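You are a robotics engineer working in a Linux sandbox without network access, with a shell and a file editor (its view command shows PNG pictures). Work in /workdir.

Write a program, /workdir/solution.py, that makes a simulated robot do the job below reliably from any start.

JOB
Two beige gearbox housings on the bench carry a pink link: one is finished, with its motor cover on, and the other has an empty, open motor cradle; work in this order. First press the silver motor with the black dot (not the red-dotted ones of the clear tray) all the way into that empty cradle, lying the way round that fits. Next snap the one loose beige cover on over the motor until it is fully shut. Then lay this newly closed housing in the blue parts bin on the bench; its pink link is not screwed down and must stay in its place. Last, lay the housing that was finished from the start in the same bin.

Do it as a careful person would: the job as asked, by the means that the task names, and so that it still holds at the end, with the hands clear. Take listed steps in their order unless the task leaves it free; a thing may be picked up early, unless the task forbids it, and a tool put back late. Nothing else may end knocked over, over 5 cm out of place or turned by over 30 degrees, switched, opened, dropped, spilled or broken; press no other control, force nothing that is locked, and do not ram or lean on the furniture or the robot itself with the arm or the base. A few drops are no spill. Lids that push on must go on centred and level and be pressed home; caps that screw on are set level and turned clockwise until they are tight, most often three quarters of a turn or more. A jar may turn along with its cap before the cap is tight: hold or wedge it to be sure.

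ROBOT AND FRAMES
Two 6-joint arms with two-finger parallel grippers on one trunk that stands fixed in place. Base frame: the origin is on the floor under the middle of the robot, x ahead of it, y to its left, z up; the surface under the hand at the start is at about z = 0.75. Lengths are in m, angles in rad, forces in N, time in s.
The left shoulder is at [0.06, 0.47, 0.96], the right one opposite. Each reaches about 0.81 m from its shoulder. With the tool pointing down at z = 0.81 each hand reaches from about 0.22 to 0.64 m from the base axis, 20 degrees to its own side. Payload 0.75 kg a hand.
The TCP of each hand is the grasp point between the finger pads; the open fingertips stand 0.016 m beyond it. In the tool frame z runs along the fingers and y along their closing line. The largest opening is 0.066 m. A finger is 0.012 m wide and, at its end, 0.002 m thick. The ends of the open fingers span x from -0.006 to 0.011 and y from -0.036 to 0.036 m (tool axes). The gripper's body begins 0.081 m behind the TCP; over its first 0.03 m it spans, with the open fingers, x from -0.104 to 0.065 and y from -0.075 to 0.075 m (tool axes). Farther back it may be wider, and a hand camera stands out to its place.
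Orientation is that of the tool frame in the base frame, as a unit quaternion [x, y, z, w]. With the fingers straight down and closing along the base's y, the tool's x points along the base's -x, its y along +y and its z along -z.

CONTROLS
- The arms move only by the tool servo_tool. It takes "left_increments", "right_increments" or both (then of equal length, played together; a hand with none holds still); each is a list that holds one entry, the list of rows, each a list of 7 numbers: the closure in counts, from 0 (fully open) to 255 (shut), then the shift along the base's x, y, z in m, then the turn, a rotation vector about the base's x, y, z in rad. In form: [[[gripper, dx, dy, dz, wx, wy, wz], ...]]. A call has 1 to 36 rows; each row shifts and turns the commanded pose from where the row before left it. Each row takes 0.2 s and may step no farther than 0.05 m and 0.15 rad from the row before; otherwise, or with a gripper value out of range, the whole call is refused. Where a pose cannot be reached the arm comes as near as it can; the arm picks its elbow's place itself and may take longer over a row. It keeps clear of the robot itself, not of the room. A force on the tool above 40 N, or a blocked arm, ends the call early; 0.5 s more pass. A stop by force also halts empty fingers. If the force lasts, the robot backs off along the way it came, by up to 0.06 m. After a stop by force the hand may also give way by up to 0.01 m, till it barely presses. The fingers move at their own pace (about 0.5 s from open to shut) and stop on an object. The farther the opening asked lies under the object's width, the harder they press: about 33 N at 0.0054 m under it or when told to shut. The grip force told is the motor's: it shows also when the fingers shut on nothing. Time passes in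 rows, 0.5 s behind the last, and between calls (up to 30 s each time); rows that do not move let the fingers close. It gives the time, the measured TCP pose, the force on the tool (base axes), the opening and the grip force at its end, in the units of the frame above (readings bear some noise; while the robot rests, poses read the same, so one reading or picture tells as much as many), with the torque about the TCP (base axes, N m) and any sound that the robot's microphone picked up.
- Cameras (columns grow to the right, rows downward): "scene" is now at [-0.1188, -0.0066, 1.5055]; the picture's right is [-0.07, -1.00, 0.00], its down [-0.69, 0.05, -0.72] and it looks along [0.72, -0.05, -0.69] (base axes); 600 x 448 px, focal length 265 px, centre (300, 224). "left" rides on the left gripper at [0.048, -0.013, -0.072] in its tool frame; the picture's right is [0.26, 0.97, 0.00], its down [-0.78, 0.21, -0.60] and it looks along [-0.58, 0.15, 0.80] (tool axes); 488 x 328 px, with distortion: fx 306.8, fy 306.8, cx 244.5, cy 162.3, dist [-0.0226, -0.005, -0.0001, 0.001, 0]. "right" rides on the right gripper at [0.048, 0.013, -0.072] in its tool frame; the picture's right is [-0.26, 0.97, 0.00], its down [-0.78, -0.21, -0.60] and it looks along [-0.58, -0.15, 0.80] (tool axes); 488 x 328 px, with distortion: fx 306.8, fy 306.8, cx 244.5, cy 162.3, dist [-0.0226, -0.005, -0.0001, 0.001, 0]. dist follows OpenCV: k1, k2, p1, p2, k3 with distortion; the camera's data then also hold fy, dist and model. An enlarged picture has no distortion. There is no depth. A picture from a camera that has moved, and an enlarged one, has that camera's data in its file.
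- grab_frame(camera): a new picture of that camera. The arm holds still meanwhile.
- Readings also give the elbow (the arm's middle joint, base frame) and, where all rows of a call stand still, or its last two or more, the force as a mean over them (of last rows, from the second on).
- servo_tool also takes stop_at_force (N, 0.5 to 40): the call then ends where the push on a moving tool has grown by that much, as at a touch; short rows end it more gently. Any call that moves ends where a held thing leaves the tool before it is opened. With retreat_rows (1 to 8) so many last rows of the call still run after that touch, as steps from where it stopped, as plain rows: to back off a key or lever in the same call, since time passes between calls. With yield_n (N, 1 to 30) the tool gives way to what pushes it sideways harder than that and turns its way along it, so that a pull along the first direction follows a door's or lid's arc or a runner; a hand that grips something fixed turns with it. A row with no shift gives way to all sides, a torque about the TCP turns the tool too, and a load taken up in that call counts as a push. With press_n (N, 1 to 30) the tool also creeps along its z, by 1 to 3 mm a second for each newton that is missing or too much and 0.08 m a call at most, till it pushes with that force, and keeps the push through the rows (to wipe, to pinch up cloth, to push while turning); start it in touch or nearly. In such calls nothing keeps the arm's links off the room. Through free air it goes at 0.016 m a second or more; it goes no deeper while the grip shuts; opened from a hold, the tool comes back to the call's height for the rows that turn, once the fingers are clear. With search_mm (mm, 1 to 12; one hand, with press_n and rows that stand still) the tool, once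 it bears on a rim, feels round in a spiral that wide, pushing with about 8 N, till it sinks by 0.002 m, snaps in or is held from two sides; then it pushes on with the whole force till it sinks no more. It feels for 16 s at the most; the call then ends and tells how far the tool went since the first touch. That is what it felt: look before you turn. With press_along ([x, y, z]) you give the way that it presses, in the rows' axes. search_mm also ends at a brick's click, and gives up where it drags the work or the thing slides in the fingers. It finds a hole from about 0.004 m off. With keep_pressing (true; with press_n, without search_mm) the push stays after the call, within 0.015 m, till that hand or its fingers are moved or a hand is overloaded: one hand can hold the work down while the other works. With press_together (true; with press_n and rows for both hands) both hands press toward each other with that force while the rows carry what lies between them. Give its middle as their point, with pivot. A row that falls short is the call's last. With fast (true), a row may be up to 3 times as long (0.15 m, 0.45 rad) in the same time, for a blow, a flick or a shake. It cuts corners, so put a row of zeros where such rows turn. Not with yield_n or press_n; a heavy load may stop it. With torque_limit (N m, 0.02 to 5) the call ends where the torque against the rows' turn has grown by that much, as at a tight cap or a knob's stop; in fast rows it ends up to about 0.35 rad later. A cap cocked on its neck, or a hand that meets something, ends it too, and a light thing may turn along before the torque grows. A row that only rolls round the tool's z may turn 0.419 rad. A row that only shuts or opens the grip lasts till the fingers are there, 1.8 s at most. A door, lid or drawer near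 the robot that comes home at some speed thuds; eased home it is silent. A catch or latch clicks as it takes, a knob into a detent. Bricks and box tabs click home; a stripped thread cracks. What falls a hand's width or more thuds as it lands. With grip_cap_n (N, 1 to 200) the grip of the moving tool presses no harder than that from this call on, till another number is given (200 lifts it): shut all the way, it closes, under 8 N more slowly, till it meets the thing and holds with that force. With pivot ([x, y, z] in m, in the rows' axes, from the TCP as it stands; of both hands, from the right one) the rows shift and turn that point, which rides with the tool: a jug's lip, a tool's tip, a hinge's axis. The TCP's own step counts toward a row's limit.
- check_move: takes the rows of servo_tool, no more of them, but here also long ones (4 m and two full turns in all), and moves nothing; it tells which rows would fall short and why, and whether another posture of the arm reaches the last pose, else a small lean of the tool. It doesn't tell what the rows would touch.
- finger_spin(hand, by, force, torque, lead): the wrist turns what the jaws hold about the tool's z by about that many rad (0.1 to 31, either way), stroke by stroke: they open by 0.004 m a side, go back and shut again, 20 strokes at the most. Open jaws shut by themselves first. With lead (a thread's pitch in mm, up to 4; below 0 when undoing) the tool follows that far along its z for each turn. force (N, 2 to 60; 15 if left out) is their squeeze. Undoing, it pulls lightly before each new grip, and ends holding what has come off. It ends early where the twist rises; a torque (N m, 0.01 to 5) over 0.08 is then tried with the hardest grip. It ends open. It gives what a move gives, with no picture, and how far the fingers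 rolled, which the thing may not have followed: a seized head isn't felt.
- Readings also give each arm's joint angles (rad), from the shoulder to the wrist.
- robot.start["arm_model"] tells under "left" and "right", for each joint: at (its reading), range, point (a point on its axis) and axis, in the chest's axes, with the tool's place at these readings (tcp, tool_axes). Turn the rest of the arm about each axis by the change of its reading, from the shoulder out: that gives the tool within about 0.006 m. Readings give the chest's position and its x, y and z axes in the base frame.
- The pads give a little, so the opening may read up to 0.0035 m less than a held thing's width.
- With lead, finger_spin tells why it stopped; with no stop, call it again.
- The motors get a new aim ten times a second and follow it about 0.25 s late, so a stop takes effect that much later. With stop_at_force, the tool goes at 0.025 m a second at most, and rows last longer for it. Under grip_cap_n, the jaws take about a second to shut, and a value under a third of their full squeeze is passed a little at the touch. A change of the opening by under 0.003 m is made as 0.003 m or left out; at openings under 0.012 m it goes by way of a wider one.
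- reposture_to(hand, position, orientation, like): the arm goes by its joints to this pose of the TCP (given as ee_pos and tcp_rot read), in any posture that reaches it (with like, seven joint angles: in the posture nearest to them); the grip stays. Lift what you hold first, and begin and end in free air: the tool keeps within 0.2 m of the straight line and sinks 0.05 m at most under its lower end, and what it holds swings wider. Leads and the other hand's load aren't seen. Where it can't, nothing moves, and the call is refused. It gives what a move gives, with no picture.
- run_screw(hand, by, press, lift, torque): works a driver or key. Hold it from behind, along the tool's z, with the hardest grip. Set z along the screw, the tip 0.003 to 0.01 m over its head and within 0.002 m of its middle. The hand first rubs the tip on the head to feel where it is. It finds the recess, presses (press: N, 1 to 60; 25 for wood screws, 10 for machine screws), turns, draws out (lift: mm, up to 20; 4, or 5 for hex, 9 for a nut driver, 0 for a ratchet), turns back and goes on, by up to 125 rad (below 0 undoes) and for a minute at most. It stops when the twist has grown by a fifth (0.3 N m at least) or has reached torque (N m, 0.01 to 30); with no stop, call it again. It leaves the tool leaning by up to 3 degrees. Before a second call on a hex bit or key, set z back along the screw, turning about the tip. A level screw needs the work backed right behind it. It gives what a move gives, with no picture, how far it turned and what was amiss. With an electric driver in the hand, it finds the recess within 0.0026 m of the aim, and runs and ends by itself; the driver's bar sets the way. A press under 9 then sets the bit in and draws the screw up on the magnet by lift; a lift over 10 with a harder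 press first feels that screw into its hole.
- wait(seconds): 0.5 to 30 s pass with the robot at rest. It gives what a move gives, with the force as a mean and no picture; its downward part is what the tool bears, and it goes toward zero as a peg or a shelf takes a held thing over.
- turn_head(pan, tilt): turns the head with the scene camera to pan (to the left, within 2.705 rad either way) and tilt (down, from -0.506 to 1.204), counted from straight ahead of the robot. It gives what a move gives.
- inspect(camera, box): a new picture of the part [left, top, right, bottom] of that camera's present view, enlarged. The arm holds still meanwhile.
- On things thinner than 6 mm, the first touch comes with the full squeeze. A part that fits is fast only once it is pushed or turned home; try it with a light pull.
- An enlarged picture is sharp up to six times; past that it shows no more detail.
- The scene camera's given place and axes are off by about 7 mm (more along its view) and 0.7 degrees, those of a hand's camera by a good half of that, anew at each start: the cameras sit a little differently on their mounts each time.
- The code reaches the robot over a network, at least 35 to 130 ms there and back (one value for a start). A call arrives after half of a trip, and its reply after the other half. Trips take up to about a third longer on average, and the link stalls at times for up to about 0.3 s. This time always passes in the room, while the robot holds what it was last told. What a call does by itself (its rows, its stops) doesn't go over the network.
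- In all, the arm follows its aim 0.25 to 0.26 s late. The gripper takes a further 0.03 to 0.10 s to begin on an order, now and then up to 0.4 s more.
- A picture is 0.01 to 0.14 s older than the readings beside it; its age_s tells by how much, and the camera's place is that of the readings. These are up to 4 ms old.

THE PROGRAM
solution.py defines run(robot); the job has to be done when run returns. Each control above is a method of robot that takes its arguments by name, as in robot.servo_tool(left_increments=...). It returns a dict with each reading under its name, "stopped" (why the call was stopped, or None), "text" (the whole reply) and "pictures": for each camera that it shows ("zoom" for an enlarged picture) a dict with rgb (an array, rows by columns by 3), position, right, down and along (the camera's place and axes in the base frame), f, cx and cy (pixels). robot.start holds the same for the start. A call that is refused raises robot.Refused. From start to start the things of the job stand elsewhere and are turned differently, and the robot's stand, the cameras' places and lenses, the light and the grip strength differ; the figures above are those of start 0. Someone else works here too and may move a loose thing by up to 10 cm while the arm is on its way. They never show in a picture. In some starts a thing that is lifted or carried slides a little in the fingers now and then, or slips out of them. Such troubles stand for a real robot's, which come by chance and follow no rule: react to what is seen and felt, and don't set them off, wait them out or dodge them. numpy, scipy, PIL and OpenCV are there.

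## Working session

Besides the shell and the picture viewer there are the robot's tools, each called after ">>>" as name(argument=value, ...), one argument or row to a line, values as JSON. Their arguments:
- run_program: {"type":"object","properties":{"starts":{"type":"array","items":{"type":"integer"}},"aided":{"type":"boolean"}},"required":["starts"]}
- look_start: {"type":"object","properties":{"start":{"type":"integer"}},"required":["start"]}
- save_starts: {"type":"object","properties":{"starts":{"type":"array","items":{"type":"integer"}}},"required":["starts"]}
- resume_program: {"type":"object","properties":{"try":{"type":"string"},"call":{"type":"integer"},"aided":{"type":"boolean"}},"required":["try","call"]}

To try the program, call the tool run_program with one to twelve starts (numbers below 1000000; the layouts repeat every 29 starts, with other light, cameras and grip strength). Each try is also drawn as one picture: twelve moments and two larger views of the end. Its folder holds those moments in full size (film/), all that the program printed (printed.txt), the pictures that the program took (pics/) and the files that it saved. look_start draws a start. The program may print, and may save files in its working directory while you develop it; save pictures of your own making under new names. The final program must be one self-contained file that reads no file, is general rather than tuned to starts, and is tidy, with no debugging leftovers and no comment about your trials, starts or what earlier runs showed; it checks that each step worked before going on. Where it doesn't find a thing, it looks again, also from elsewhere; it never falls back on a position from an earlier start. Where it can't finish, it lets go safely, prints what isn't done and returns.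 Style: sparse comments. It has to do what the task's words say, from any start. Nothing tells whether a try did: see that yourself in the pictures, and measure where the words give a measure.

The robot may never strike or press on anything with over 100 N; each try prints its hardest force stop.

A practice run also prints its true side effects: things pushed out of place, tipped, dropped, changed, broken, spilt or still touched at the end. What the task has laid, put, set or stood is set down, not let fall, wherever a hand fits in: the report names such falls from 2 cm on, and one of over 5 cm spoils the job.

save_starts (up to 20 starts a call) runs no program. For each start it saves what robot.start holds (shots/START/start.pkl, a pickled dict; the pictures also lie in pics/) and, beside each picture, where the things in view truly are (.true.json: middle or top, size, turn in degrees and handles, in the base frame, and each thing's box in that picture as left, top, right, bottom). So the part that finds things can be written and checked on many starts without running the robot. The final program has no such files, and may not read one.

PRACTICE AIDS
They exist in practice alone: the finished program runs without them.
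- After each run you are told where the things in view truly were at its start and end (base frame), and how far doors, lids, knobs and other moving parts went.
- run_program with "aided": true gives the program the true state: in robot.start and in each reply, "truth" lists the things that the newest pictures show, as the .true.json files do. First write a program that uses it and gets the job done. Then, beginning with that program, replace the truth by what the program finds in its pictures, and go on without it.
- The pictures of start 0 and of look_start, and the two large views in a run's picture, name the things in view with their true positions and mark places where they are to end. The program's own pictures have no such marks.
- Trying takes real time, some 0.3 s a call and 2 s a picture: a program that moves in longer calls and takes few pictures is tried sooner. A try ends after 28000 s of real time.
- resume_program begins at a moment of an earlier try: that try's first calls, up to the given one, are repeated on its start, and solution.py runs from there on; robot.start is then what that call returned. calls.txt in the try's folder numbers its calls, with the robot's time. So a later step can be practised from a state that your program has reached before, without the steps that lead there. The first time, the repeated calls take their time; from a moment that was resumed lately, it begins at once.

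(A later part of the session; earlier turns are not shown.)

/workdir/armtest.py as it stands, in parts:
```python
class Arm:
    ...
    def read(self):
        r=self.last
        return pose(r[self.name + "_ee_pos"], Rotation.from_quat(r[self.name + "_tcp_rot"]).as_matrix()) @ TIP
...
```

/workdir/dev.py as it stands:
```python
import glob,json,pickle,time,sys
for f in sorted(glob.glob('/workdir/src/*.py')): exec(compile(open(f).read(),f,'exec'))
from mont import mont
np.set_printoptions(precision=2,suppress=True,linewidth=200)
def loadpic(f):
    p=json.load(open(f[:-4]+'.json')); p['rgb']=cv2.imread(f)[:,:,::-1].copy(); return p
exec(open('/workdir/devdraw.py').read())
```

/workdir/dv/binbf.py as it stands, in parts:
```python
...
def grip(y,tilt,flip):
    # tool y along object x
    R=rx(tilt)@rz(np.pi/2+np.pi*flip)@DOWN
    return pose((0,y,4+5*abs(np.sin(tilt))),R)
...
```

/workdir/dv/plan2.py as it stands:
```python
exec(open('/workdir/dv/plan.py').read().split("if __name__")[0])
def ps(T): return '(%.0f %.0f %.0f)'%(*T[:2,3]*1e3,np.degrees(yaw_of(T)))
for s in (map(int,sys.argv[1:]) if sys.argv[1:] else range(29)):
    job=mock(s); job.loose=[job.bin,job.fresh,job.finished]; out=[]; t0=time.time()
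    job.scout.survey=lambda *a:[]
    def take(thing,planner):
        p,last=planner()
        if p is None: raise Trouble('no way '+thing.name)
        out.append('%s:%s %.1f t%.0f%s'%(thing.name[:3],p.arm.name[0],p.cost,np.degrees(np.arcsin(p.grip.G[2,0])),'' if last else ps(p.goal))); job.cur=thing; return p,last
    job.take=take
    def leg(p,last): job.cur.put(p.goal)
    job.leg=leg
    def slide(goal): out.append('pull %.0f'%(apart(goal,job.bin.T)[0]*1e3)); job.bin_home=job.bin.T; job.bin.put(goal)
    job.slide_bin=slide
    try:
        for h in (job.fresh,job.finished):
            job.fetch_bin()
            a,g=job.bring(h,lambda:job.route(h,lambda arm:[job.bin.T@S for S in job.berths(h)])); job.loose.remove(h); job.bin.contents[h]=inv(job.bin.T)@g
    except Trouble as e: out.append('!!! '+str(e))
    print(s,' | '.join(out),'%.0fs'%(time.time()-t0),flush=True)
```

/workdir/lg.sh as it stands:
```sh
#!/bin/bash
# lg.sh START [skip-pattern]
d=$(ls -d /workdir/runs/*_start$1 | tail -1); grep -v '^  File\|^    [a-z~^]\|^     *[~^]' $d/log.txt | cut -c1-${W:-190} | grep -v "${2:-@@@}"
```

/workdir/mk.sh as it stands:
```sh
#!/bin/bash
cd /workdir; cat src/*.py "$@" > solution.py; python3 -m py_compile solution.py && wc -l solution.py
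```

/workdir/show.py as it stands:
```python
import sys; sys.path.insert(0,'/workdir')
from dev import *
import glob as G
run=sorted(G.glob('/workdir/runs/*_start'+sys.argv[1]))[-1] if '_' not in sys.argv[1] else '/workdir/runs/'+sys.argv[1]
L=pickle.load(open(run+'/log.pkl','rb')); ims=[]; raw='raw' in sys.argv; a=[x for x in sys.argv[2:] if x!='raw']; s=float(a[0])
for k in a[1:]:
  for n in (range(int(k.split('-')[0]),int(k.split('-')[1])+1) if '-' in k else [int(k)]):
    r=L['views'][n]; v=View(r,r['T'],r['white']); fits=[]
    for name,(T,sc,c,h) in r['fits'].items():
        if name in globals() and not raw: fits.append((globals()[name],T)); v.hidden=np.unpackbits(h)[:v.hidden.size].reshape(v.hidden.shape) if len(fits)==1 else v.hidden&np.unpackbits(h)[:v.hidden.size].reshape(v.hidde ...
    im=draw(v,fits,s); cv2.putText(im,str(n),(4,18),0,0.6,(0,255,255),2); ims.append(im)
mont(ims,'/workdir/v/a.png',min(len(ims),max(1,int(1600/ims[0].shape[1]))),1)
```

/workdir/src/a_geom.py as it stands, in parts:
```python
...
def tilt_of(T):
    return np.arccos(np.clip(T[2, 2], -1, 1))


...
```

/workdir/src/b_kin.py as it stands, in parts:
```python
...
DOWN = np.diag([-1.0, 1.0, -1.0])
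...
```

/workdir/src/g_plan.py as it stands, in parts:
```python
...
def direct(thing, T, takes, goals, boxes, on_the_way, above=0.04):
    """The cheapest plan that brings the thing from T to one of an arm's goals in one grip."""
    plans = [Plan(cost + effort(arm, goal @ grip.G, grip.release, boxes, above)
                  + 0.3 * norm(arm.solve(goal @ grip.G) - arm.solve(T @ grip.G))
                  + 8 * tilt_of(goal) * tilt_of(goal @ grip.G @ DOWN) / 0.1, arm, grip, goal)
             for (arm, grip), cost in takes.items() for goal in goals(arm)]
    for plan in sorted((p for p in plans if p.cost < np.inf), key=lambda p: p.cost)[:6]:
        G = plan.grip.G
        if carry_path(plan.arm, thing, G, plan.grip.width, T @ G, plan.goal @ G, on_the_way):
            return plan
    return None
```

```bash
cd /workdir && python3 - <<'E'
s=open('src/g_plan.py').read()
s=s.replace("+ 8 * tilt_of(goal) * tilt_of(goal @ grip.G @ DOWN) / 0.1, arm","+ 12 * (tilt_of(goal) > 0.05) * (np.pi - tilt_of(goal @ grip.G)), arm")
s=s.replace('''"""The cheapest plan that brings the thing from T to one of an arm's goals in one grip."""''','''"""The cheapest plan that brings the thing from T to one of an arm's goals in one grip.

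    A thing that is to end aslant is best held so that the hand then stands upright."""''')
open('src/g_plan.py','w').write(s)
E
./mk.sh dbg.py; (python3 dv/plan2.py $(seq 0 14) > /tmp/a.txt & python3 dv/plan2.py $(seq 15 28) > /tmp/b.txt; wait); cat /tmp/a.txt /tmp/b.txt
```

```text
1746 solution.py
0 pull 120 | hou:r 6.8 t0(290 -50 90) | hou:l 5.6 t-7 | fin:l 7.6 t7 7s
1 hou:r 3.1 t0(370 -200 -30) | pull 150 | hou:r 2.3 t7 | fin:l 6.6 t14 8s
2 pull 150 | hou:l 7.8 t14 | fin:l 4.4 t7 1s
3 hou:r 3.3 t0(330 -200 -120) | pull 120 | hou:r 2.0 t7 | fin:r 7.7 t14 5s
4 hou:r 5.3 t0(370 -150 90) | pull 150 | hou:r 4.6 t14 | fin:l 3.1 t0 11s
5 pull 150 | hou:r 5.6 t-7 | fin:l 3.6 t0 1s
6 pull 150 | hou:r 4.4 t0 | fin:l 2.9 t0 1s
7 hou:r 3.6 t0(330 -200 90) | pull 150 | hou:r 2.3 t0 | fin:l 7.0 t14 9s
8 pull 150 | hou:r 1.7 t0 | fin:l 10.5 t0(290 100 -30) | fin:r 9.2 t-14 14s
9 pull 150 | hou:l 2.2 t0 | fin:l 4.3 t0 1s
10 hou:r 10.7 t14(290 -200 180) | pull 150 | hou:r 2.1 t0 | fin:l 6.9 t14 6s
11 pull 150 | hou:r 8.2 t14 | fin:l 4.1 t7 1s
12 pull 90 | hou:l 5.1 t14 | fin:l 9.6 t20 3s
13 pull 135 | hou:r 2.2 t0 | fin:l 11.2 t0(290 100 30) | fin:r 10.2 t14 11s
14 pull 135 | hou:r 5.2 t7 | fin:l 3.7 t0 1s
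15 pull 150 | hou:r 3.0 t7 | fin:l 4.4 t0 1s
16 pull 90 | hou:r 9.9 t0(290 -100 0) | hou:l 9.0 t14 | fin:l 5.9 t0 5s
17 pull 150 | hou:r 2.8 t7 | fin:l 8.1 t14 1s
18 pull 105 | hou:r 2.5 t7 | fin:l 10.3 t0(290 100 0) | fin:r 8.2 t14 7s
19 hou:r 2.9 t0(290 -150 90) | pull 150 | hou:r 2.5 t7 | fin:l 4.9 t0 9s
20 hou:r 4.8 t0(290 -150 -120) | pull 150 | hou:r 2.7 t7 | fin:l 9.4 t14 14s
21 pull 60 | hou:r 2.8 t7 | fin:r 11.7 t20 7s
22 hou:r 11.0 t14(290 -200 -120) | pull 120 | hou:r 2.0 t0 | fin:l 12.7 t0(330 200 150) | fin:l 12.0 t20 13s
23 fin:l 9.0 t0(290 200 30) | pull 150 | hou:r 2.5 t0 | fin:l 5.8 t7 12s
24 hou:r 4.4 t0(370 -150 180) | pull 150 | hou:r 3.6 t7 | fin:l 6.4 t14 11s
25 hou:r 2.4 t0(290 -100 180) | pull 150 | hou:r 1.3 t0 | fin:r 9.4 t14 16s
26 pull 120 | hou:r 5.1 t0(290 -50 60) | hou:l 3.9 t-7 | fin:l 4.7 t0 7s
27 pull 150 | hou:r 9.5 t20 | fin:l 3.4 t0 7s
28 pull 90 | hou:r 2.9 t7 | fin:r 9.1 t14 9s
```

>>> run_program(
  starts=[1,14,37,51],
)

```text
start 1: the program ran to its end; ended at 217 s after 139 calls; force stops 0; side effects: none; picture: runs/029_start1/film.png
truly, at the start (base frame, m): black-dotted motor middle [0.249, -0.078, 0.757], turned 157.0 degrees; motor cradle of the housing with a loose link top [0.349, -0.103, 0.752], turned 1.0 degrees; housing with a loose link middle [0.366, -0.139, 0.761], turned 1.0 degrees; pin bin top [0.52, -0.01, 0.754], turned 90.0 degrees; closed motor housing middle [0.316, 0.22, 0.761], turned -80.0 degrees; motor cover middle [0.37, 0.1, 0.756], turned 90.0 degrees; crank link middle [0.335, 0.209, 0.767], turned -80.0 degrees; washer-head screw middle [0.332, 0.219, 0.766], turned -80.0 degrees; motor cover middle [0.357, 0.23, 0.767], turned -80.0 degrees; toy motor middle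 [0.349, 0.241, 0.759], turned -80.0 degrees; pin bin middle [0.52, -0.01, 0.787], turned 90.0 degrees; bare housing middle [0.511, 0.246, 0.761], turned 81.0 degrees; crank link middle [0.379, -0.122, 0.767], turned 1.0 degrees; reject dish middle [0.49, -0.165, 0.762], turned 90.0 degrees; marker pen middle [0.56, -0.17, 0.759], turned 102.0 degrees; screw tray middle [0.565, 0.375, 0.758], turned 93.0 degrees
truly, at the end (base frame, m): black-dotted motor middle [0.204, -0.01, 0.757], turned 151.0 degrees; motor cradle of the housing with a loose link top [0.349, -0.103, 0.752], turned 1.0 degrees; housing with a loose link middle [0.366, -0.139, 0.761], turned 1.0 degrees; pin bin top [0.52, -0.01, 0.754], turned 90.0 degrees; closed motor housing middle [0.316, 0.22, 0.761], turned -80.0 degrees; pin bin middle [0.52, -0.01, 0.787], turned 90.0 degrees; motor cover middle [0.37, 0.1, 0.756], turned 90.0 degrees; bare housing middle [0.509, 0.497, 0.761], turned 94.0 degrees; toy motor middle [0.349, 0.241, 0.759], turned -80.0 degrees; motor cover middle [0.357, 0.23, 0.767], turned -80.0 degrees; washer-head screw middle [0.332, 0.219, 0.766], turned -80.0 degrees; bare housing middle [0.514, 0.565, 0.761], turned 87.0 degrees; crank link middle [0.335, 0.209, 0.767], turned -80.0 degrees; screw tray middle [0.565, 0.375, 0.758], turned 93.0 degrees; bare housing middle [0.511, 0.246, 0.761], turned 81.0 degrees; parts scale middle [0.545, -0.37, 0.759], turned 90.0 degrees

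start 14: the program ran to its end; ended at 457 s after 323 calls; force stops 0; side effects: cover is still touched; picture: runs/029_start14/film.png
truly, at the start (base frame, m): black-dotted motor middle [0.406, -0.051, 0.757], turned -70.0 degrees; motor cradle of the housing with a loose link top [0.262, -0.051, 0.752], turned 18.0 degrees; housing with a loose link middle [0.288, -0.08, 0.761], turned 18.0 degrees; pin bin top [0.573, 0.022, 0.754], turned 179.0 degrees; closed motor housing middle [0.344, 0.238, 0.761], turned -97.0 degrees; motor cover middle [0.385, 0.236, 0.767], turned -97.0 degrees; crank link middle [0.358, 0.223, 0.767], turned -97.0 degrees; washer-head screw middle [0.359, 0.233, 0.766], turned -97.0 degrees; toy motor middle [0.381, 0.249, 0.759], turned -97.0 degrees; motor cover middle [0.42, 0.1, 0.756], turned 90.0 degrees; bare housing middle [0.561, 0.246, 0.761], turned 81.0 degrees; reject dish middle [0.54, -0.165, 0.762], turned 90.0 degrees; pin bin middle [0.573, 0.022, 0.787], turned 179.0 degrees; marker pen middle [0.61, -0.17, 0.759], turned 102.0 degrees; screw tray middle [0.615, 0.375, 0.758], turned 93.0 degrees; bare housing middle [0.559, 0.497, 0.761], turned 94.0 degrees
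truly, at the end (base frame, m): black-dotted motor middle [0.265, -0.056, 0.759], turned 15.0 degrees; motor cradle of the housing with a loose link top [0.265, -0.056, 0.752], turned 15.0 degrees; housing with a loose link middle [0.289, -0.087, 0.761], turned 15.0 degrees; pin bin top [0.573, 0.022, 0.754], turned 179.0 degrees; closed motor housing middle [0.344, 0.238, 0.761], turned -97.0 degrees; motor cover middle [0.273, -0.049, 0.789], turned 15.0 degrees; reject dish middle [0.54, -0.165, 0.762], turned 90.0 degrees; crank link middle [0.358, 0.223, 0.767], turned -97.0 degrees; washer-head screw middle [0.359, 0.233, 0.766], turned -97.0 degrees; pin bin middle [0.573, 0.022, 0.787], turned 179.0 degrees; motor cover middle [0.385, 0.236, 0.767], turned -97.0 degrees; toy motor middle [0.381, 0.249, 0.759], turned -97.0 degrees; marker pen middle [0.61, -0.17, 0.759], turned 102.0 degrees; parts scale middle [0.595, -0.37, 0.759], turned 90.0 degrees; ink pad middle [0.575, -0.625, 0.758], turned 90.0 degrees; rubber stamp middle [0.65, -0.52, 0.789], turned -180.0 degrees

start 37: the program ran to its end; ended at 349 s after 275 calls; force stops 0; side effects: link tipped; link was pushed out of place; picture: runs/029_start37/film.png
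truly, at the start (base frame, m): black-dotted motor middle [0.29, -0.114, 0.757], turned 8.0 degrees; motor cradle of the housing with a loose link top [0.31, -0.258, 0.752], turned 130.0 degrees; housing with a loose link middle [0.328, -0.223, 0.761], turned 130.0 degrees; pin bin top [0.57, -0.06, 0.754], turned 90.0 degrees; closed motor housing middle [0.283, 0.198, 0.761], turned -27.0 degrees; motor cover middle [0.42, 0.05, 0.756], turned 90.0 degrees; crank link middle [0.302, 0.206, 0.767], turned -27.0 degrees; motor cover middle [0.299, 0.236, 0.767], turned -27.0 degrees; toy motor middle [0.285, 0.237, 0.759], turned -27.0 degrees; crank link middle [0.306, -0.223, 0.767], turned 130.0 degrees; bare housing middle [0.561, 0.196, 0.761], turned 81.0 degrees; pin bin middle [0.57, -0.06, 0.787], turned 90.0 degrees; reject dish middle [0.54, -0.215, 0.762], turned 90.0 degrees; screw tray middle [0.615, 0.325, 0.758], turned 93.0 degrees; marker pen middle [0.61, -0.22, 0.759], turned 102.0 degrees
truly, at the end (base frame, m): black-dotted motor middle [0.307, -0.266, 0.764], turned 141.0 degrees; motor cradle of the housing with a loose link top [0.307, -0.266, 0.752], turned 133.0 degrees; housing with a loose link middle [0.323, -0.23, 0.761], turned 133.0 degrees; pin bin top [0.57, -0.06, 0.754], turned 90.0 degrees; closed motor housing middle [0.283, 0.198, 0.761], turned -27.0 degrees; crank link middle [0.312, -0.2, 0.758], turned -122.0 degrees; reject dish middle [0.54, -0.215, 0.762], turned 90.0 degrees; motor cover middle [0.299, 0.236, 0.767], turned -27.0 degrees; toy motor middle [0.285, 0.237, 0.759], turned -27.0 degrees; bare housing middle [0.559, 0.447, 0.761], turned 94.0 degrees; crank link middle [0.302, 0.206, 0.767], turned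 -27.0 degrees; bare housing middle [0.564, 0.515, 0.761], turned 87.0 degrees; marker pen middle [0.61, -0.22, 0.759], turned 102.0 degrees; parts scale middle [0.595, -0.42, 0.759], turned 90.0 degrees; pin bin middle [0.57, -0.06, 0.787], turned 90.0 degrees; motor cover middle [0.42, 0.05, 0.756], turned 90.0 degrees

start 51: the program ran to its end; ended at 594 s after 393 calls; force stops 0; side effects: none; picture: runs/029_start51/film.png
truly, at the start (base frame, m): black-dotted motor middle [0.32, 0.082, 0.757], turned -92.0 degrees; motor cradle of the housing with a loose link top [0.257, -0.185, 0.752], turned -169.0 degrees; housing with a loose link middle [0.235, -0.152, 0.761], turned -169.0 degrees; pin bin top [0.52, -0.06, 0.754], turned 90.0 degrees; closed motor housing middle [0.335, 0.187, 0.761], turned -100.0 degrees; motor cover middle [0.376, 0.182, 0.767], turned -100.0 degrees; toy motor middle [0.373, 0.196, 0.759], turned -100.0 degrees; motor cover middle [0.37, 0.05, 0.756], turned 90.0 degrees; bare housing middle [0.511, 0.196, 0.761], turned 81.0 degrees; reject dish middle [0.49, -0.215, 0.762], turned 90.0 degrees; pin bin middle [0.52, -0.06, 0.787], turned 90.0 degrees; screw tray middle [0.565, 0.325, 0.758], turned 93.0 degrees; marker pen middle [0.56, -0.22, 0.759], turned 102.0 degrees; steel pin middle [0.59, 0.345, 0.755], turned 100.0 degrees; bare housing middle [0.509, 0.447, 0.761], turned 94.0 degrees; parts scale middle [0.545, -0.42, 0.759], turned 90.0 degrees
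truly, at the end (base frame, m): black-dotted motor middle [0.495, -0.096, 0.763], turned 180.0 degrees; motor cradle of the housing with a loose link top [0.495, -0.096, 0.756], turned 179.0 degrees; housing with a loose link middle [0.48, -0.06, 0.765], turned 179.0 degrees; pin bin top [0.517, -0.056, 0.754], turned 90.0 degrees; closed motor housing middle [0.555, -0.061, 0.765], turned -1.0 degrees; bare housing middle [0.509, 0.447, 0.761], turned 94.0 degrees; bare housing middle [0.514, 0.515, 0.761], turned 87.0 degrees; parts scale middle [0.545, -0.42, 0.759], turned 90.0 degrees; screw tray middle [0.565, 0.325, 0.758], turned 93.0 degrees; rubber stamp middle [0.6, -0.57, 0.789], turned -180.0 degrees; reject dish middle [0.49, -0.215, 0.762], turned 90.0 degrees; ink pad middle [0.525, -0.675, 0.758], turned 90.0 degrees; screwdriver power supply middle [0.53, 0.74, 0.78], turned 90.0 degrees; bare housing middle [0.511, 0.196, 0.761], turned 81.0 degrees; marker pen middle [0.56, -0.22, 0.759], turned 102.0 degrees; grease tin middle [0.68, 0.52, 0.76], turned 90.0 degrees
truly, parts that move: parts scale tare button slides from 0 (shut) to 2 (open) mm: -0 at the start, -0 to -0 on the way, -0 at the end; supply switch slides from 0 (shut) to 9 (open) mm: 9 at the start, 9 to 9 on the way, 9 at the end
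```

```bash
cd /workdir; for s in 1 14 37 51; do echo "== $s"; ./lg.sh $s 'identify\|true_up\|feel\|sight\|bear_on\|detour\|line_up\|DONE' | cut -c1-140; done
```

```text
== 1
  73.9 route motor right cost 4.0 tilt 7 lean 0.0 w20 -> (350.1 -89.3 761.5 | 2.0 t7.2) last=True 
  82.5 take TROUBLE the motor is not where it was v20 MOTOR 0.00/243
  82.5 seat_motor TROUBLE the motor is not where it was v20 MOTOR 0.00/243
  82.5 the motor is not where it was
 123.4 route motor none last=True 
 123.4 take TROUBLE there is no way to move the motor v45 MOTOR 0.78/277
 123.4 seat_motor TROUBLE there is no way to move the motor v45 MOTOR 0.78/277
 123.4 there is no way to move the motor
 173.9 route motor none last=True 
 173.9 take TROUBLE there is no way to move the motor v76 MOTOR 0.78/277
 173.9 seat_motor TROUBLE there is no way to move the motor v76 MOTOR 0.78/277
 173.9 there is no way to move the motor
 217.0 route motor none last=True 
 217.0 take TROUBLE there is no way to move the motor v105 MOTOR 0.75/277
 217.0 seat_motor TROUBLE there is no way to move the motor v105 MOTOR 0.75/277
 217.0 there is no way to move the motor
 217.0 not done: seat_motor
== 14
  22.6 the housing with the loose link is not where it was
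  97.2 route motor right cost 3.9 tilt 0 lean 0.0 w20 -> (273.5 -35.0 761.5 | 18.9 t7.2) last=True 
 121.8 take motor width 0.0189 hold (0.1 -0.5 5.9 | 121.0 t0.2) 
 126.5 gauge [-1.5 -4.3 58.8] [ 6.7  0.6 -0.1] H(298.8 -66.3 750.4 | 18.8 t0.0) v28 MOTOR 0.94/181 HOUSING_OPEN 0.96/131 
 135.1 gauge [ 1.8  4.8 15.1] [ 8.3  0.  -0.3] H(298.8 -65.8 750.3 | 18.9 t0.0) v29 MOTOR 0.95/181 HOUSING_OPEN 0.89/114 
 141.8 gauge [0.1 2.7 9.9] [ 7.8  0.6 -0.5] H(299.1 -65.9 750.1 | 18.9 t0.0) v30 MOTOR 0.95/181 HOUSING_OPEN 0.93/99 
 144.9 gauge [ 0.6 -0.3  9.2] [ 6.3  0.6 -1. ] H(299.8 -68.0 750.1 | 19.3 t0.0) v31 MOTOR 0.95/181 HOUSING_OPEN 0.91/99 
 153.7 gauge [0.1 0.1 7.7] [ 9.9 -0.1 -1. ] H(299.7 -68.6 750.1 | 19.3 t0.0) v32 MOTOR 0.95/187 HOUSING_OPEN 0.87/94 
 155.6 gauge [ 2.2  2.8 19.3] [ 9.9 -0.2 -0.6] H(300.0 -68.6 750.1 | 19.2 t0.0) v33 MOTOR 0.97/184 HOUSING_OPEN 0.94/115 
 171.4 gauge [ 1.6  4.1 14.8] [ 8.1  0.4 -0.3] H(299.8 -68.6 750.0 | 19.1 t0.0) v34 MOTOR 0.97/184 HOUSING_OPEN 0.89/112 
 177.1 gauge [1.1 1.7 8.8] [ 7.6  0.8 -0.5] H(299.8 -68.4 750.1 | 19.3 t0.0) v35 MOTOR 0.94/186 HOUSING_OPEN 0.94/94 
 181.5 gauge [ 0.4 -0.3  8.6] [ 6.4  1.1 -0.8] H(300.6 -71.6 750.1 | 19.9 t0.0) v36 MOTOR 0.95/186 HOUSING_OPEN 0.89/96 
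 194.5 gauge [1.  0.2 7.6] [ 9.2 -0.8 -1.7] H(301.3 -71.6 749.7 | 20.0 t0.0) v37 MOTOR 0.93/184 HOUSING_OPEN 0.89/93 
 196.3 gauge TROUBLE the housing with the loose link is not where it was v38 MOTOR 0.94/183 HOUSING_OPEN 0.34/106
 196.3 seat_motor TROUBLE the housing with the loose link is not where it was v38 MOTOR 0.94/183 HOUSING_OPEN 0.34/106
 196.3 the housing with the loose link is not where it was
 216.6 lay right (422.5 -35.6 750.0 | -69.2 t0.0) 
 221.4 route motor right cost 3.8 tilt 0 lean 0.0 w20 -> (278.2 -34.2 761.5 | 14.3 t7.2) last=True 
 244.3 take motor width 0.0189 hold (-0.3 0.9 6.7 | 122.6 t0.2) 
 248.9 gauge [ 3.5  1.9 60.6] [ 7.2 -0.1 -1.7] H(299.5 -68.2 750.4 | 15.4 t0.0) v47 MOTOR 0.95/193 HOUSING_OPEN 0.92/122 
 253.4 gauge [ 0.3  2.7 16. ] [7.3 0.2 0.1] H(299.6 -67.8 750.1 | 15.3 t0.0) v48 MOTOR 0.95/191 HOUSING_OPEN 0.90/126 
 255.7 gauge [ 1.5  4.  16. ] [ 7.7 -0.1  0.1] H(299.3 -67.8 750.0 | 15.5 t0.0) v49 MOTOR 0.96/192 HOUSING_OPEN 0.89/127 
 264.5 gauge [-0.5  1.6  9.3] [7.1 0.3 0.2] H(299.5 -67.8 750.0 | 15.4 t0.0) v50 MOTOR 0.95/192 HOUSING_OPEN 0.94/98 
 269.1 gauge [-1.1 -0.4  8.9] [ 5.6  0.5 -0.7] H(300.1 -70.9 750.0 | 16.1 t0.0) v51 MOTOR 0.94/192 HOUSING_OPEN 0.88/93 
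 276.0 gauge [-0.8 -0.1  7. ] [ 5.7  0.4 -0.6] H(300.1 -72.1 749.9 | 16.1 t0.0) v52 MOTOR 0.97/192 HOUSING_OPEN 0.88/92 
 278.9 leave 0.0218 
 280.1 examine motor right [-0.2 -0.5  1.9] [-0.5  0.  -0.4] snapped=False v53 HOUSING_OPEN 0.96/199 MOTOR 0.92/287 
 291.1 !! None ['heard: snap']
 294.1 examine motor right [-0.1 -0.6  0.8] [-0.7 -0.  -0.4] snapped=True v54 HOUSING_OPEN 0.95/232 MOTOR 0.91/280 
 294.1 route cover left cost 2.4 tilt -7 lean 0.0 w52 -> (288.7 -31.5 759.8 | 15.5 t0.0) last=True 
 314.2 take cover width 0.0512 hold (0.3 -7.6 6.8 | -92.0 t7.0) 
 318.1 gauge TROUBLE the cover does not sit right in the fingers v57 COVER 0.30/306
 318.1 snap_cover TROUBLE the cover does not sit right in the fingers v57 COVER 0.30/306
 318.1 the cover does not sit right in the fingers
 338.9 lay left (436.9 117.3 750.0 | 89.9 t0.0) 
 343.3 route cover left cost 2.4 tilt -7 lean 0.0 w52 -> (290.5 -32.2 759.8 | 14.6 t0.0) last=True 
 362.1 take cover width 0.0512 hold (-0.2 -7.3 6.2 | -91.1 t6.9) 
 365.9 gauge TROUBLE the cover does not sit right in the fingers v65 COVER 0.34/307
 365.9 snap_cover TROUBLE the cover does not sit right in the fingers v65 COVER 0.34/307
 365.9 the cover does not sit right in the fingers
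 387.8 lay left (437.7 118.4 750.0 | 90.1 t0.0) 
 392.2 route cover left cost 2.4 tilt -7 lean 0.0 w52 -> (290.4 -32.1 759.8 | 14.7 t0.0) last=True 
 404.6 take cover width 0.0512 hold (0.3 -7.0 7.7 | -90.7 t7.0) 
 408.4 gauge TROUBLE the cover does not sit right in the fingers v73 COVER 0.33/306
 408.4 snap_cover TROUBLE the cover does not sit right in the fingers v73 COVER 0.33/306
 408.4 the cover does not sit right in the fingers
 430.6 lay left (438.0 117.3 750.0 | 89.8 t0.0) 
 435.1 route cover left cost 2.4 tilt -7 lean 0.0 w52 -> (290.4 -32.1 759.8 | 14.7 t0.0) last=True 
 452.6 take cover width 0.0512 hold (-0.3 -7.4 6.6 | -89.6 t6.8) 
 456.5 gauge TROUBLE the cover does not sit right in the fingers v81 COVER 0.29/306
 456.5 snap_cover TROUBLE the cover does not sit right in the fingers v81 COVER 0.29/306
 456.5 the cover does not sit right in the fingers
 456.5 not done: snap_cover
== 37
  66.0 route motor right cost 1.4 tilt 7 lean 0.0 w20 -> (304.3 -259.5 762.0 | 129.5 t7.2) last=True 
  92.8 take motor width 0.0187 hold (-1.1 0.3 5.5 | -89.1 t7.1) 
 100.5 gauge [-0.6  0.3 59.7] [-7.   0.  -0.3] H(326.3 -224.3 750.0 | 129.7 t0.0) v22 MOTOR 0.76/195 HOUSING_OPEN 0.96/234 
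 107.9 gauge [-0.1 -5.8 15.3] [-7.8 -0.5  0.3] H(326.4 -224.5 749.9 | 129.6 t0.0) v23 MOTOR 0.79/195 HOUSING_OPEN 0.73/223 
 115.5 gauge [-1.  -2.5 10.1] [-6.6  0.1  0.3] H(326.5 -224.5 750.0 | 129.5 t0.0) v24 MOTOR 0.80/195 HOUSING_OPEN 0.79/203 
 118.4 gauge [-1.8  0.8 10.3] [-4.9 -0.   1. ] H(324.9 -226.1 749.9 | 128.9 t0.0) v25 MOTOR 0.82/195 HOUSING_OPEN 0.80/180 
 128.1 gauge [-1.5  0.5  7.6] [ 0.  -0.5  1. ] H(324.2 -227.3 749.8 | 128.7 t0.0) v26 MOTOR 0.89/193 HOUSING_OPEN 0.78/174 
 130.8 leave 0.0218 
 132.1 examine motor right [-1.3  1.5  7.2] [7.1 2.5 3.2] snapped=False v27 HOUSING_OPEN 0.93/268 MOTOR 0.93/301 
 139.4 examine motor right [-1.2  1.4  7.1] [6.6 1.3 3. ] snapped=False v28 HOUSING_OPEN 0.90/261 MOTOR 0.92/301 
 149.6 examine motor right [-1.1  1.4  7. ] [6.5 0.5 2.9] snapped=False v29 HOUSING_OPEN 0.90/251 MOTOR 0.92/280 
 179.7 lay right (330.0 -100.0 750.0 | 120.0 t0.0) 
 179.7 route motor right cost 1.0 tilt 7 lean 0.0 w20 -> (303.6 -260.7 761.3 | 128.9 t7.2) last=True 
 191.1 take motor width 0.0187 hold (0.3 0.0 6.0 | -90.6 t6.9) 
 196.5 gauge [ 0.8 -0.1 59.2] [-7.1 -0.4 -1.4] H(326.0 -224.9 749.9 | 130.7 t0.0) v33 MOTOR 0.76/197 HOUSING_OPEN 0.95/241 
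 200.8 gauge [-0.4 -4.8 14.6] [-7.5 -0.4  0.5] H(326.2 -224.8 750.0 | 130.5 t0.0) v34 MOTOR 0.81/197 HOUSING_OPEN 0.76/215 
 209.6 gauge [-0.7 -1.6  9.4] [-6.3 -0.7  0.4] H(326.0 -225.0 750.0 | 130.4 t0.0) v35 MOTOR 0.81/198 HOUSING_OPEN 0.80/191 
 214.0 gauge [-1.2  0.7  9.5] [-5.  -1.1  0.6] H(325.0 -226.0 749.9 | 130.3 t0.0) v36 MOTOR 0.84/195 HOUSING_OPEN 0.84/175 
 222.5 gauge TROUBLE the housing with the loose link is not where it was v37 MOTOR 0.83/194 HOUSING_OPEN 0.40/135
 222.5 seat_motor TROUBLE the housing with the loose link is not where it was v37 MOTOR 0.83/194 HOUSING_OPEN 0.40/135
 222.5 the housing with the loose link is not where it was
 240.8 lay right (330.3 -99.4 750.0 | 119.7 t0.0) 
 245.2 route motor right cost 1.0 tilt 7 lean 0.0 w20 -> (301.0 -265.3 761.5 | 131.0 t7.2) last=True 
 267.4 take motor width 0.0187 hold (-0.8 1.8 3.3 | -86.7 t7.4) 
 272.8 gauge [-1.2  0.  60.1] [-7.3 -0.5  0.2] H(322.2 -229.5 750.2 | 130.8 t0.0) v46 MOTOR 0.77/190 HOUSING_OPEN 0.95/238 
 280.3 gauge [-1.  -5.3 14. ] [-7.4 -0.1 -0.2] H(322.5 -229.5 750.2 | 130.6 t0.0) v47 MOTOR 0.81/192 HOUSING_OPEN 0.75/206 
 286.8 gauge [-1.2 -3.2  9.8] [-6.2  0.2 -0.1] H(322.3 -229.6 749.8 | 130.7 t0.0) v48 MOTOR 0.82/192 HOUSING_OPEN 0.78/189 
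 289.7 gauge [-2.1  0.7 10.2] [-4.5  0.4  0.2] H(320.7 -231.5 749.9 | 129.9 t0.0) v49 MOTOR 0.83/193 HOUSING_OPEN 0.82/171 
 306.8 gauge [-1.7  0.3  8.1] [-2.6  0.   0.4] H(319.8 -232.8 749.6 | 130.0 t0.0) v50 MOTOR 0.88/193 HOUSING_OPEN 0.85/166 
 309.6 leave 0.0207 
 310.8 examine motor right [-3.9  2.1  7.4] [16.3 28.6  5.2] snapped=False v51 HOUSING_OPEN 0.90/270 MOTOR 0.89/276 
 321.3 retake TROUBLE the fingers missed the motor v51 HOUSING_OPEN 0.90/270 MOTOR 0.89/276
 321.3 seat_motor TROUBLE the fingers missed the motor v51 HOUSING_OPEN 0.90/270 MOTOR 0.89/276
 321.3 the fingers missed the motor
 334.3 examine TROUBLE the housing with the loose link is not where it was v61 HOUSING_OPEN 0.88/257
 334.3 seat_motor TROUBLE the housing with the loose link is not where it was v61 HOUSING_OPEN 0.88/257
 334.3 the housing with the loose link is not where it was
 348.5 examine TROUBLE the housing with the loose link is not where it was v72 HOUSING_OPEN 0.89/253
 348.5 seat_motor TROUBLE the housing with the loose link is not where it was v72 HOUSING_OPEN 0.89/253
 348.5 the housing with the loose link is not where it was
 348.5 not done: seat_motor
== 51
 116.9 take housing  width 0.0426 hold (9.4 -40.5 13.1 | 179.0 t14.3) 
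 134.0 lay right (290.0 -150.0 750.0 | -150.0 t0.0) 
 134.0 route motor left cost 2.5 tilt 0 lean 0.0 w20 -> (290.0 -0.0 750.0 | -90.0 t0.0) last=False cpu 3.5
 162.4 take motor width 0.0187 hold (-0.3 -0.8 4.0 | 4.7 t0.2) cpu 3.9
 176.5 lay left (290.0 -0.0 750.0 | -90.0 t0.0) 
 176.5 route motor right cost 1.2 tilt -7 lean 0.0 w20 -> (320.8 -177.3 761.5 | -150.0 t7.2) last=True 
 203.9 take motor width 0.0187 hold (1.4 -0.5 4.0 | 86.5 t7.0) 
 209.8 gauge [ 1.7 -0.7 60.5] [-7.1  0.8 -0.5] H(292.8 -149.6 750.1 | -150.1 t0.0) v29 MOTOR 0.93/196 HOUSING_OPEN 0.97/111 
 217.5 gauge [-2.8 -2.4 14.9] [-7.8 -0.6  0.2] H(292.5 -149.3 750.1 | -150.1 t0.0) v30 MOTOR 0.93/194 HOUSING_OPEN 0.91/68 
 229.7 gauge [ 0.5 -0.8  8.6] [-6.8 -1.5  0.1] H(292.0 -150.4 749.7 | -150.2 t0.0) v31 MOTOR 0.90/196 HOUSING_OPEN 0.96/76 
 232.9 gauge [-0.1 -0.3  9. ] [-6.6 -1.4  0. ] H(294.1 -152.6 749.7 | -150.3 t0.0) v32 MOTOR 0.93/197 HOUSING_OPEN 0.89/76 
 250.5 gauge [-0.8 -0.3  7.4] [-8.5 -1.1 -0.1] H(293.4 -153.1 750.5 | -150.2 t0.0) v33 MOTOR 0.91/191 HOUSING_OPEN 0.95/72 
 253.6 leave 0.0221 
 254.8 examine motor right [-0.2 -0.7  2.4] [-0.3  0.2  0.2] snapped=False v34 HOUSING_OPEN 0.93/215 MOTOR 0.91/280 
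 267.7 !! None ['heard: snap']
 270.8 examine motor right [-0.2 -0.8  1.3] [-0.6  0.2  0.1] snapped=True v35 HOUSING_OPEN 0.95/223 MOTOR 0.86/280 
 270.8 route cover right cost 8.4 tilt 14 lean 0.0 w52 -> (316.8 -193.6 760.0 | -148.9 t0.0) last=True 
 286.0 take TROUBLE the right hand does not get to its place v36 COVER 0.95/313
 286.0 snap_cover TROUBLE the right hand does not get to its place v36 COVER 0.95/313
 286.0 the right hand does not get to its place
 292.6 route cover right cost 8.3 tilt 20 lean 0.0 w52 -> (316.8 -192.8 759.8 | -148.2 t0.0) last=True 
 308.5 take cover width 0.0525 hold (0.2 -7.8 6.8 | 91.6 t20.2) 
 319.9 gauge [ 2.9  1.6 22.8] [1.  1.3 0.4] H(296.2 -156.3 750.1 | -148.2 t0.0) v44 COVER 0.86/270 HOUSING_OPEN 0.99/69 
 332.1 gauge [ 0.2 -0.5  7.1] [-0.6  0.5  0. ] H(296.1 -156.0 750.1 | -148.4 t0.0) v45 COVER 0.87/271 HOUSING_OPEN 1.00/66 
 335.4 leave 0.0593 
 338.5 examine cover right [ 0.1 -0.3 -0.6] [0.3 0.7 0.1] snapped=False v46 HOUSING_BASE 0.97/31 COVER 0.82/313 
 345.8 !! None ['heard: snap']
 350.4 examine TROUBLE the housing with the loose link is not where it was v47 HOUSING_BASE 0.27/38
 350.4 snap_cover TROUBLE the housing with the loose link is not where it was v47 HOUSING_BASE 0.27/38
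 350.4 the housing with the loose link is not where it was
 364.5 examine cover right [-0.  -0.1 -0.6] [-1.6 -0.8  0.4] snapped=True v52 HOUSING_BASE 0.89/126 COVER 0.83/331 
 377.4 examine cover right [-0.  -0.3 -0.8] [-1.5 -0.5  0.1] snapped=True v53 HOUSING_BASE 0.94/149 COVER 0.82/343 
 408.0 take blue bin width 0.0029 hold (1.0 97.8 60.9 | 112.6 t0.7) 
 414.2 slide_bin (460.4 -57.2 750.0 | 89.9 t0.0) -> (457.8 -56.1 750.0 | 89.8 t0.0) 
 414.2 glance (459.0 -55.2 750.1 | 90.6 t0.2) v61 BIN 0.51/338 
 414.2 route housing  right cost 2.2 tilt 7 lean 0.0 w52 -> (422.8 -60.0 754.0 | 179.8 t0.0) last=True 
 416.3 route housing  right cost 2.2 tilt 7 lean 0.0 w52 -> (422.9 -59.4 754.0 | 179.6 t0.0) last=True 
 432.9 take housing  width 0.051 hold (-0.7 -11.2 4.6 | 87.4 t6.9) 
 436.8 glance (459.5 -55.2 750.1 | 90.4 t0.4) v65 BIN 0.61/338 
 455.5 lay right (422.9 -59.4 754.0 | 179.6 t0.0) 
 455.5 glance (459.6 -55.8 750.1 | 89.8 t0.6) v68 BIN 0.65/338 
 455.5 route finished left cost 8.9 tilt 0 lean 0.0 w52 -> (290.0 50.0 750.0 | 0.0 t0.0) last=False cpu 9.1
 495.6 take finished width 0.051 hold (0.8 -10.6 5.1 | 145.0 t0.4) cpu 9.4
 514.8 lay left (290.0 50.0 750.0 | 0.0 t0.0) 
 514.8 route finished right cost 6.7 tilt 14 lean 0.0 w52 -> (492.9 -59.9 754.0 | -0.4 t0.0) last=True 
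 526.2 route finished right cost 6.7 tilt 14 lean 0.0 w52 -> (492.7 -58.7 754.0 | -0.5 t0.0) last=True 
 542.9 take finished width 0.051 hold (0.2 -10.8 5.6 | -91.2 t14.2) 
 553.7 glance (459.5 -55.0 750.0 | 90.2 t0.5) v75 BIN 0.64/338 
 566.1 lay right (492.7 -58.7 754.0 | -0.5 t0.0) 
 581.0 take blue bin width 0.0029 hold (0.6 98.6 57.9 | 133.1 t0.4) 
 587.0 slide_bin (518.2 -57.4 750.0 | 89.9 t0.0) -> (515.2 -52.9 750.0 | 90.2 t0.0) 
```

```bash
cd /workdir && python3 show.py 37 1.05 25 26 27 37 50 51 raw
```

```text
(no output)
```

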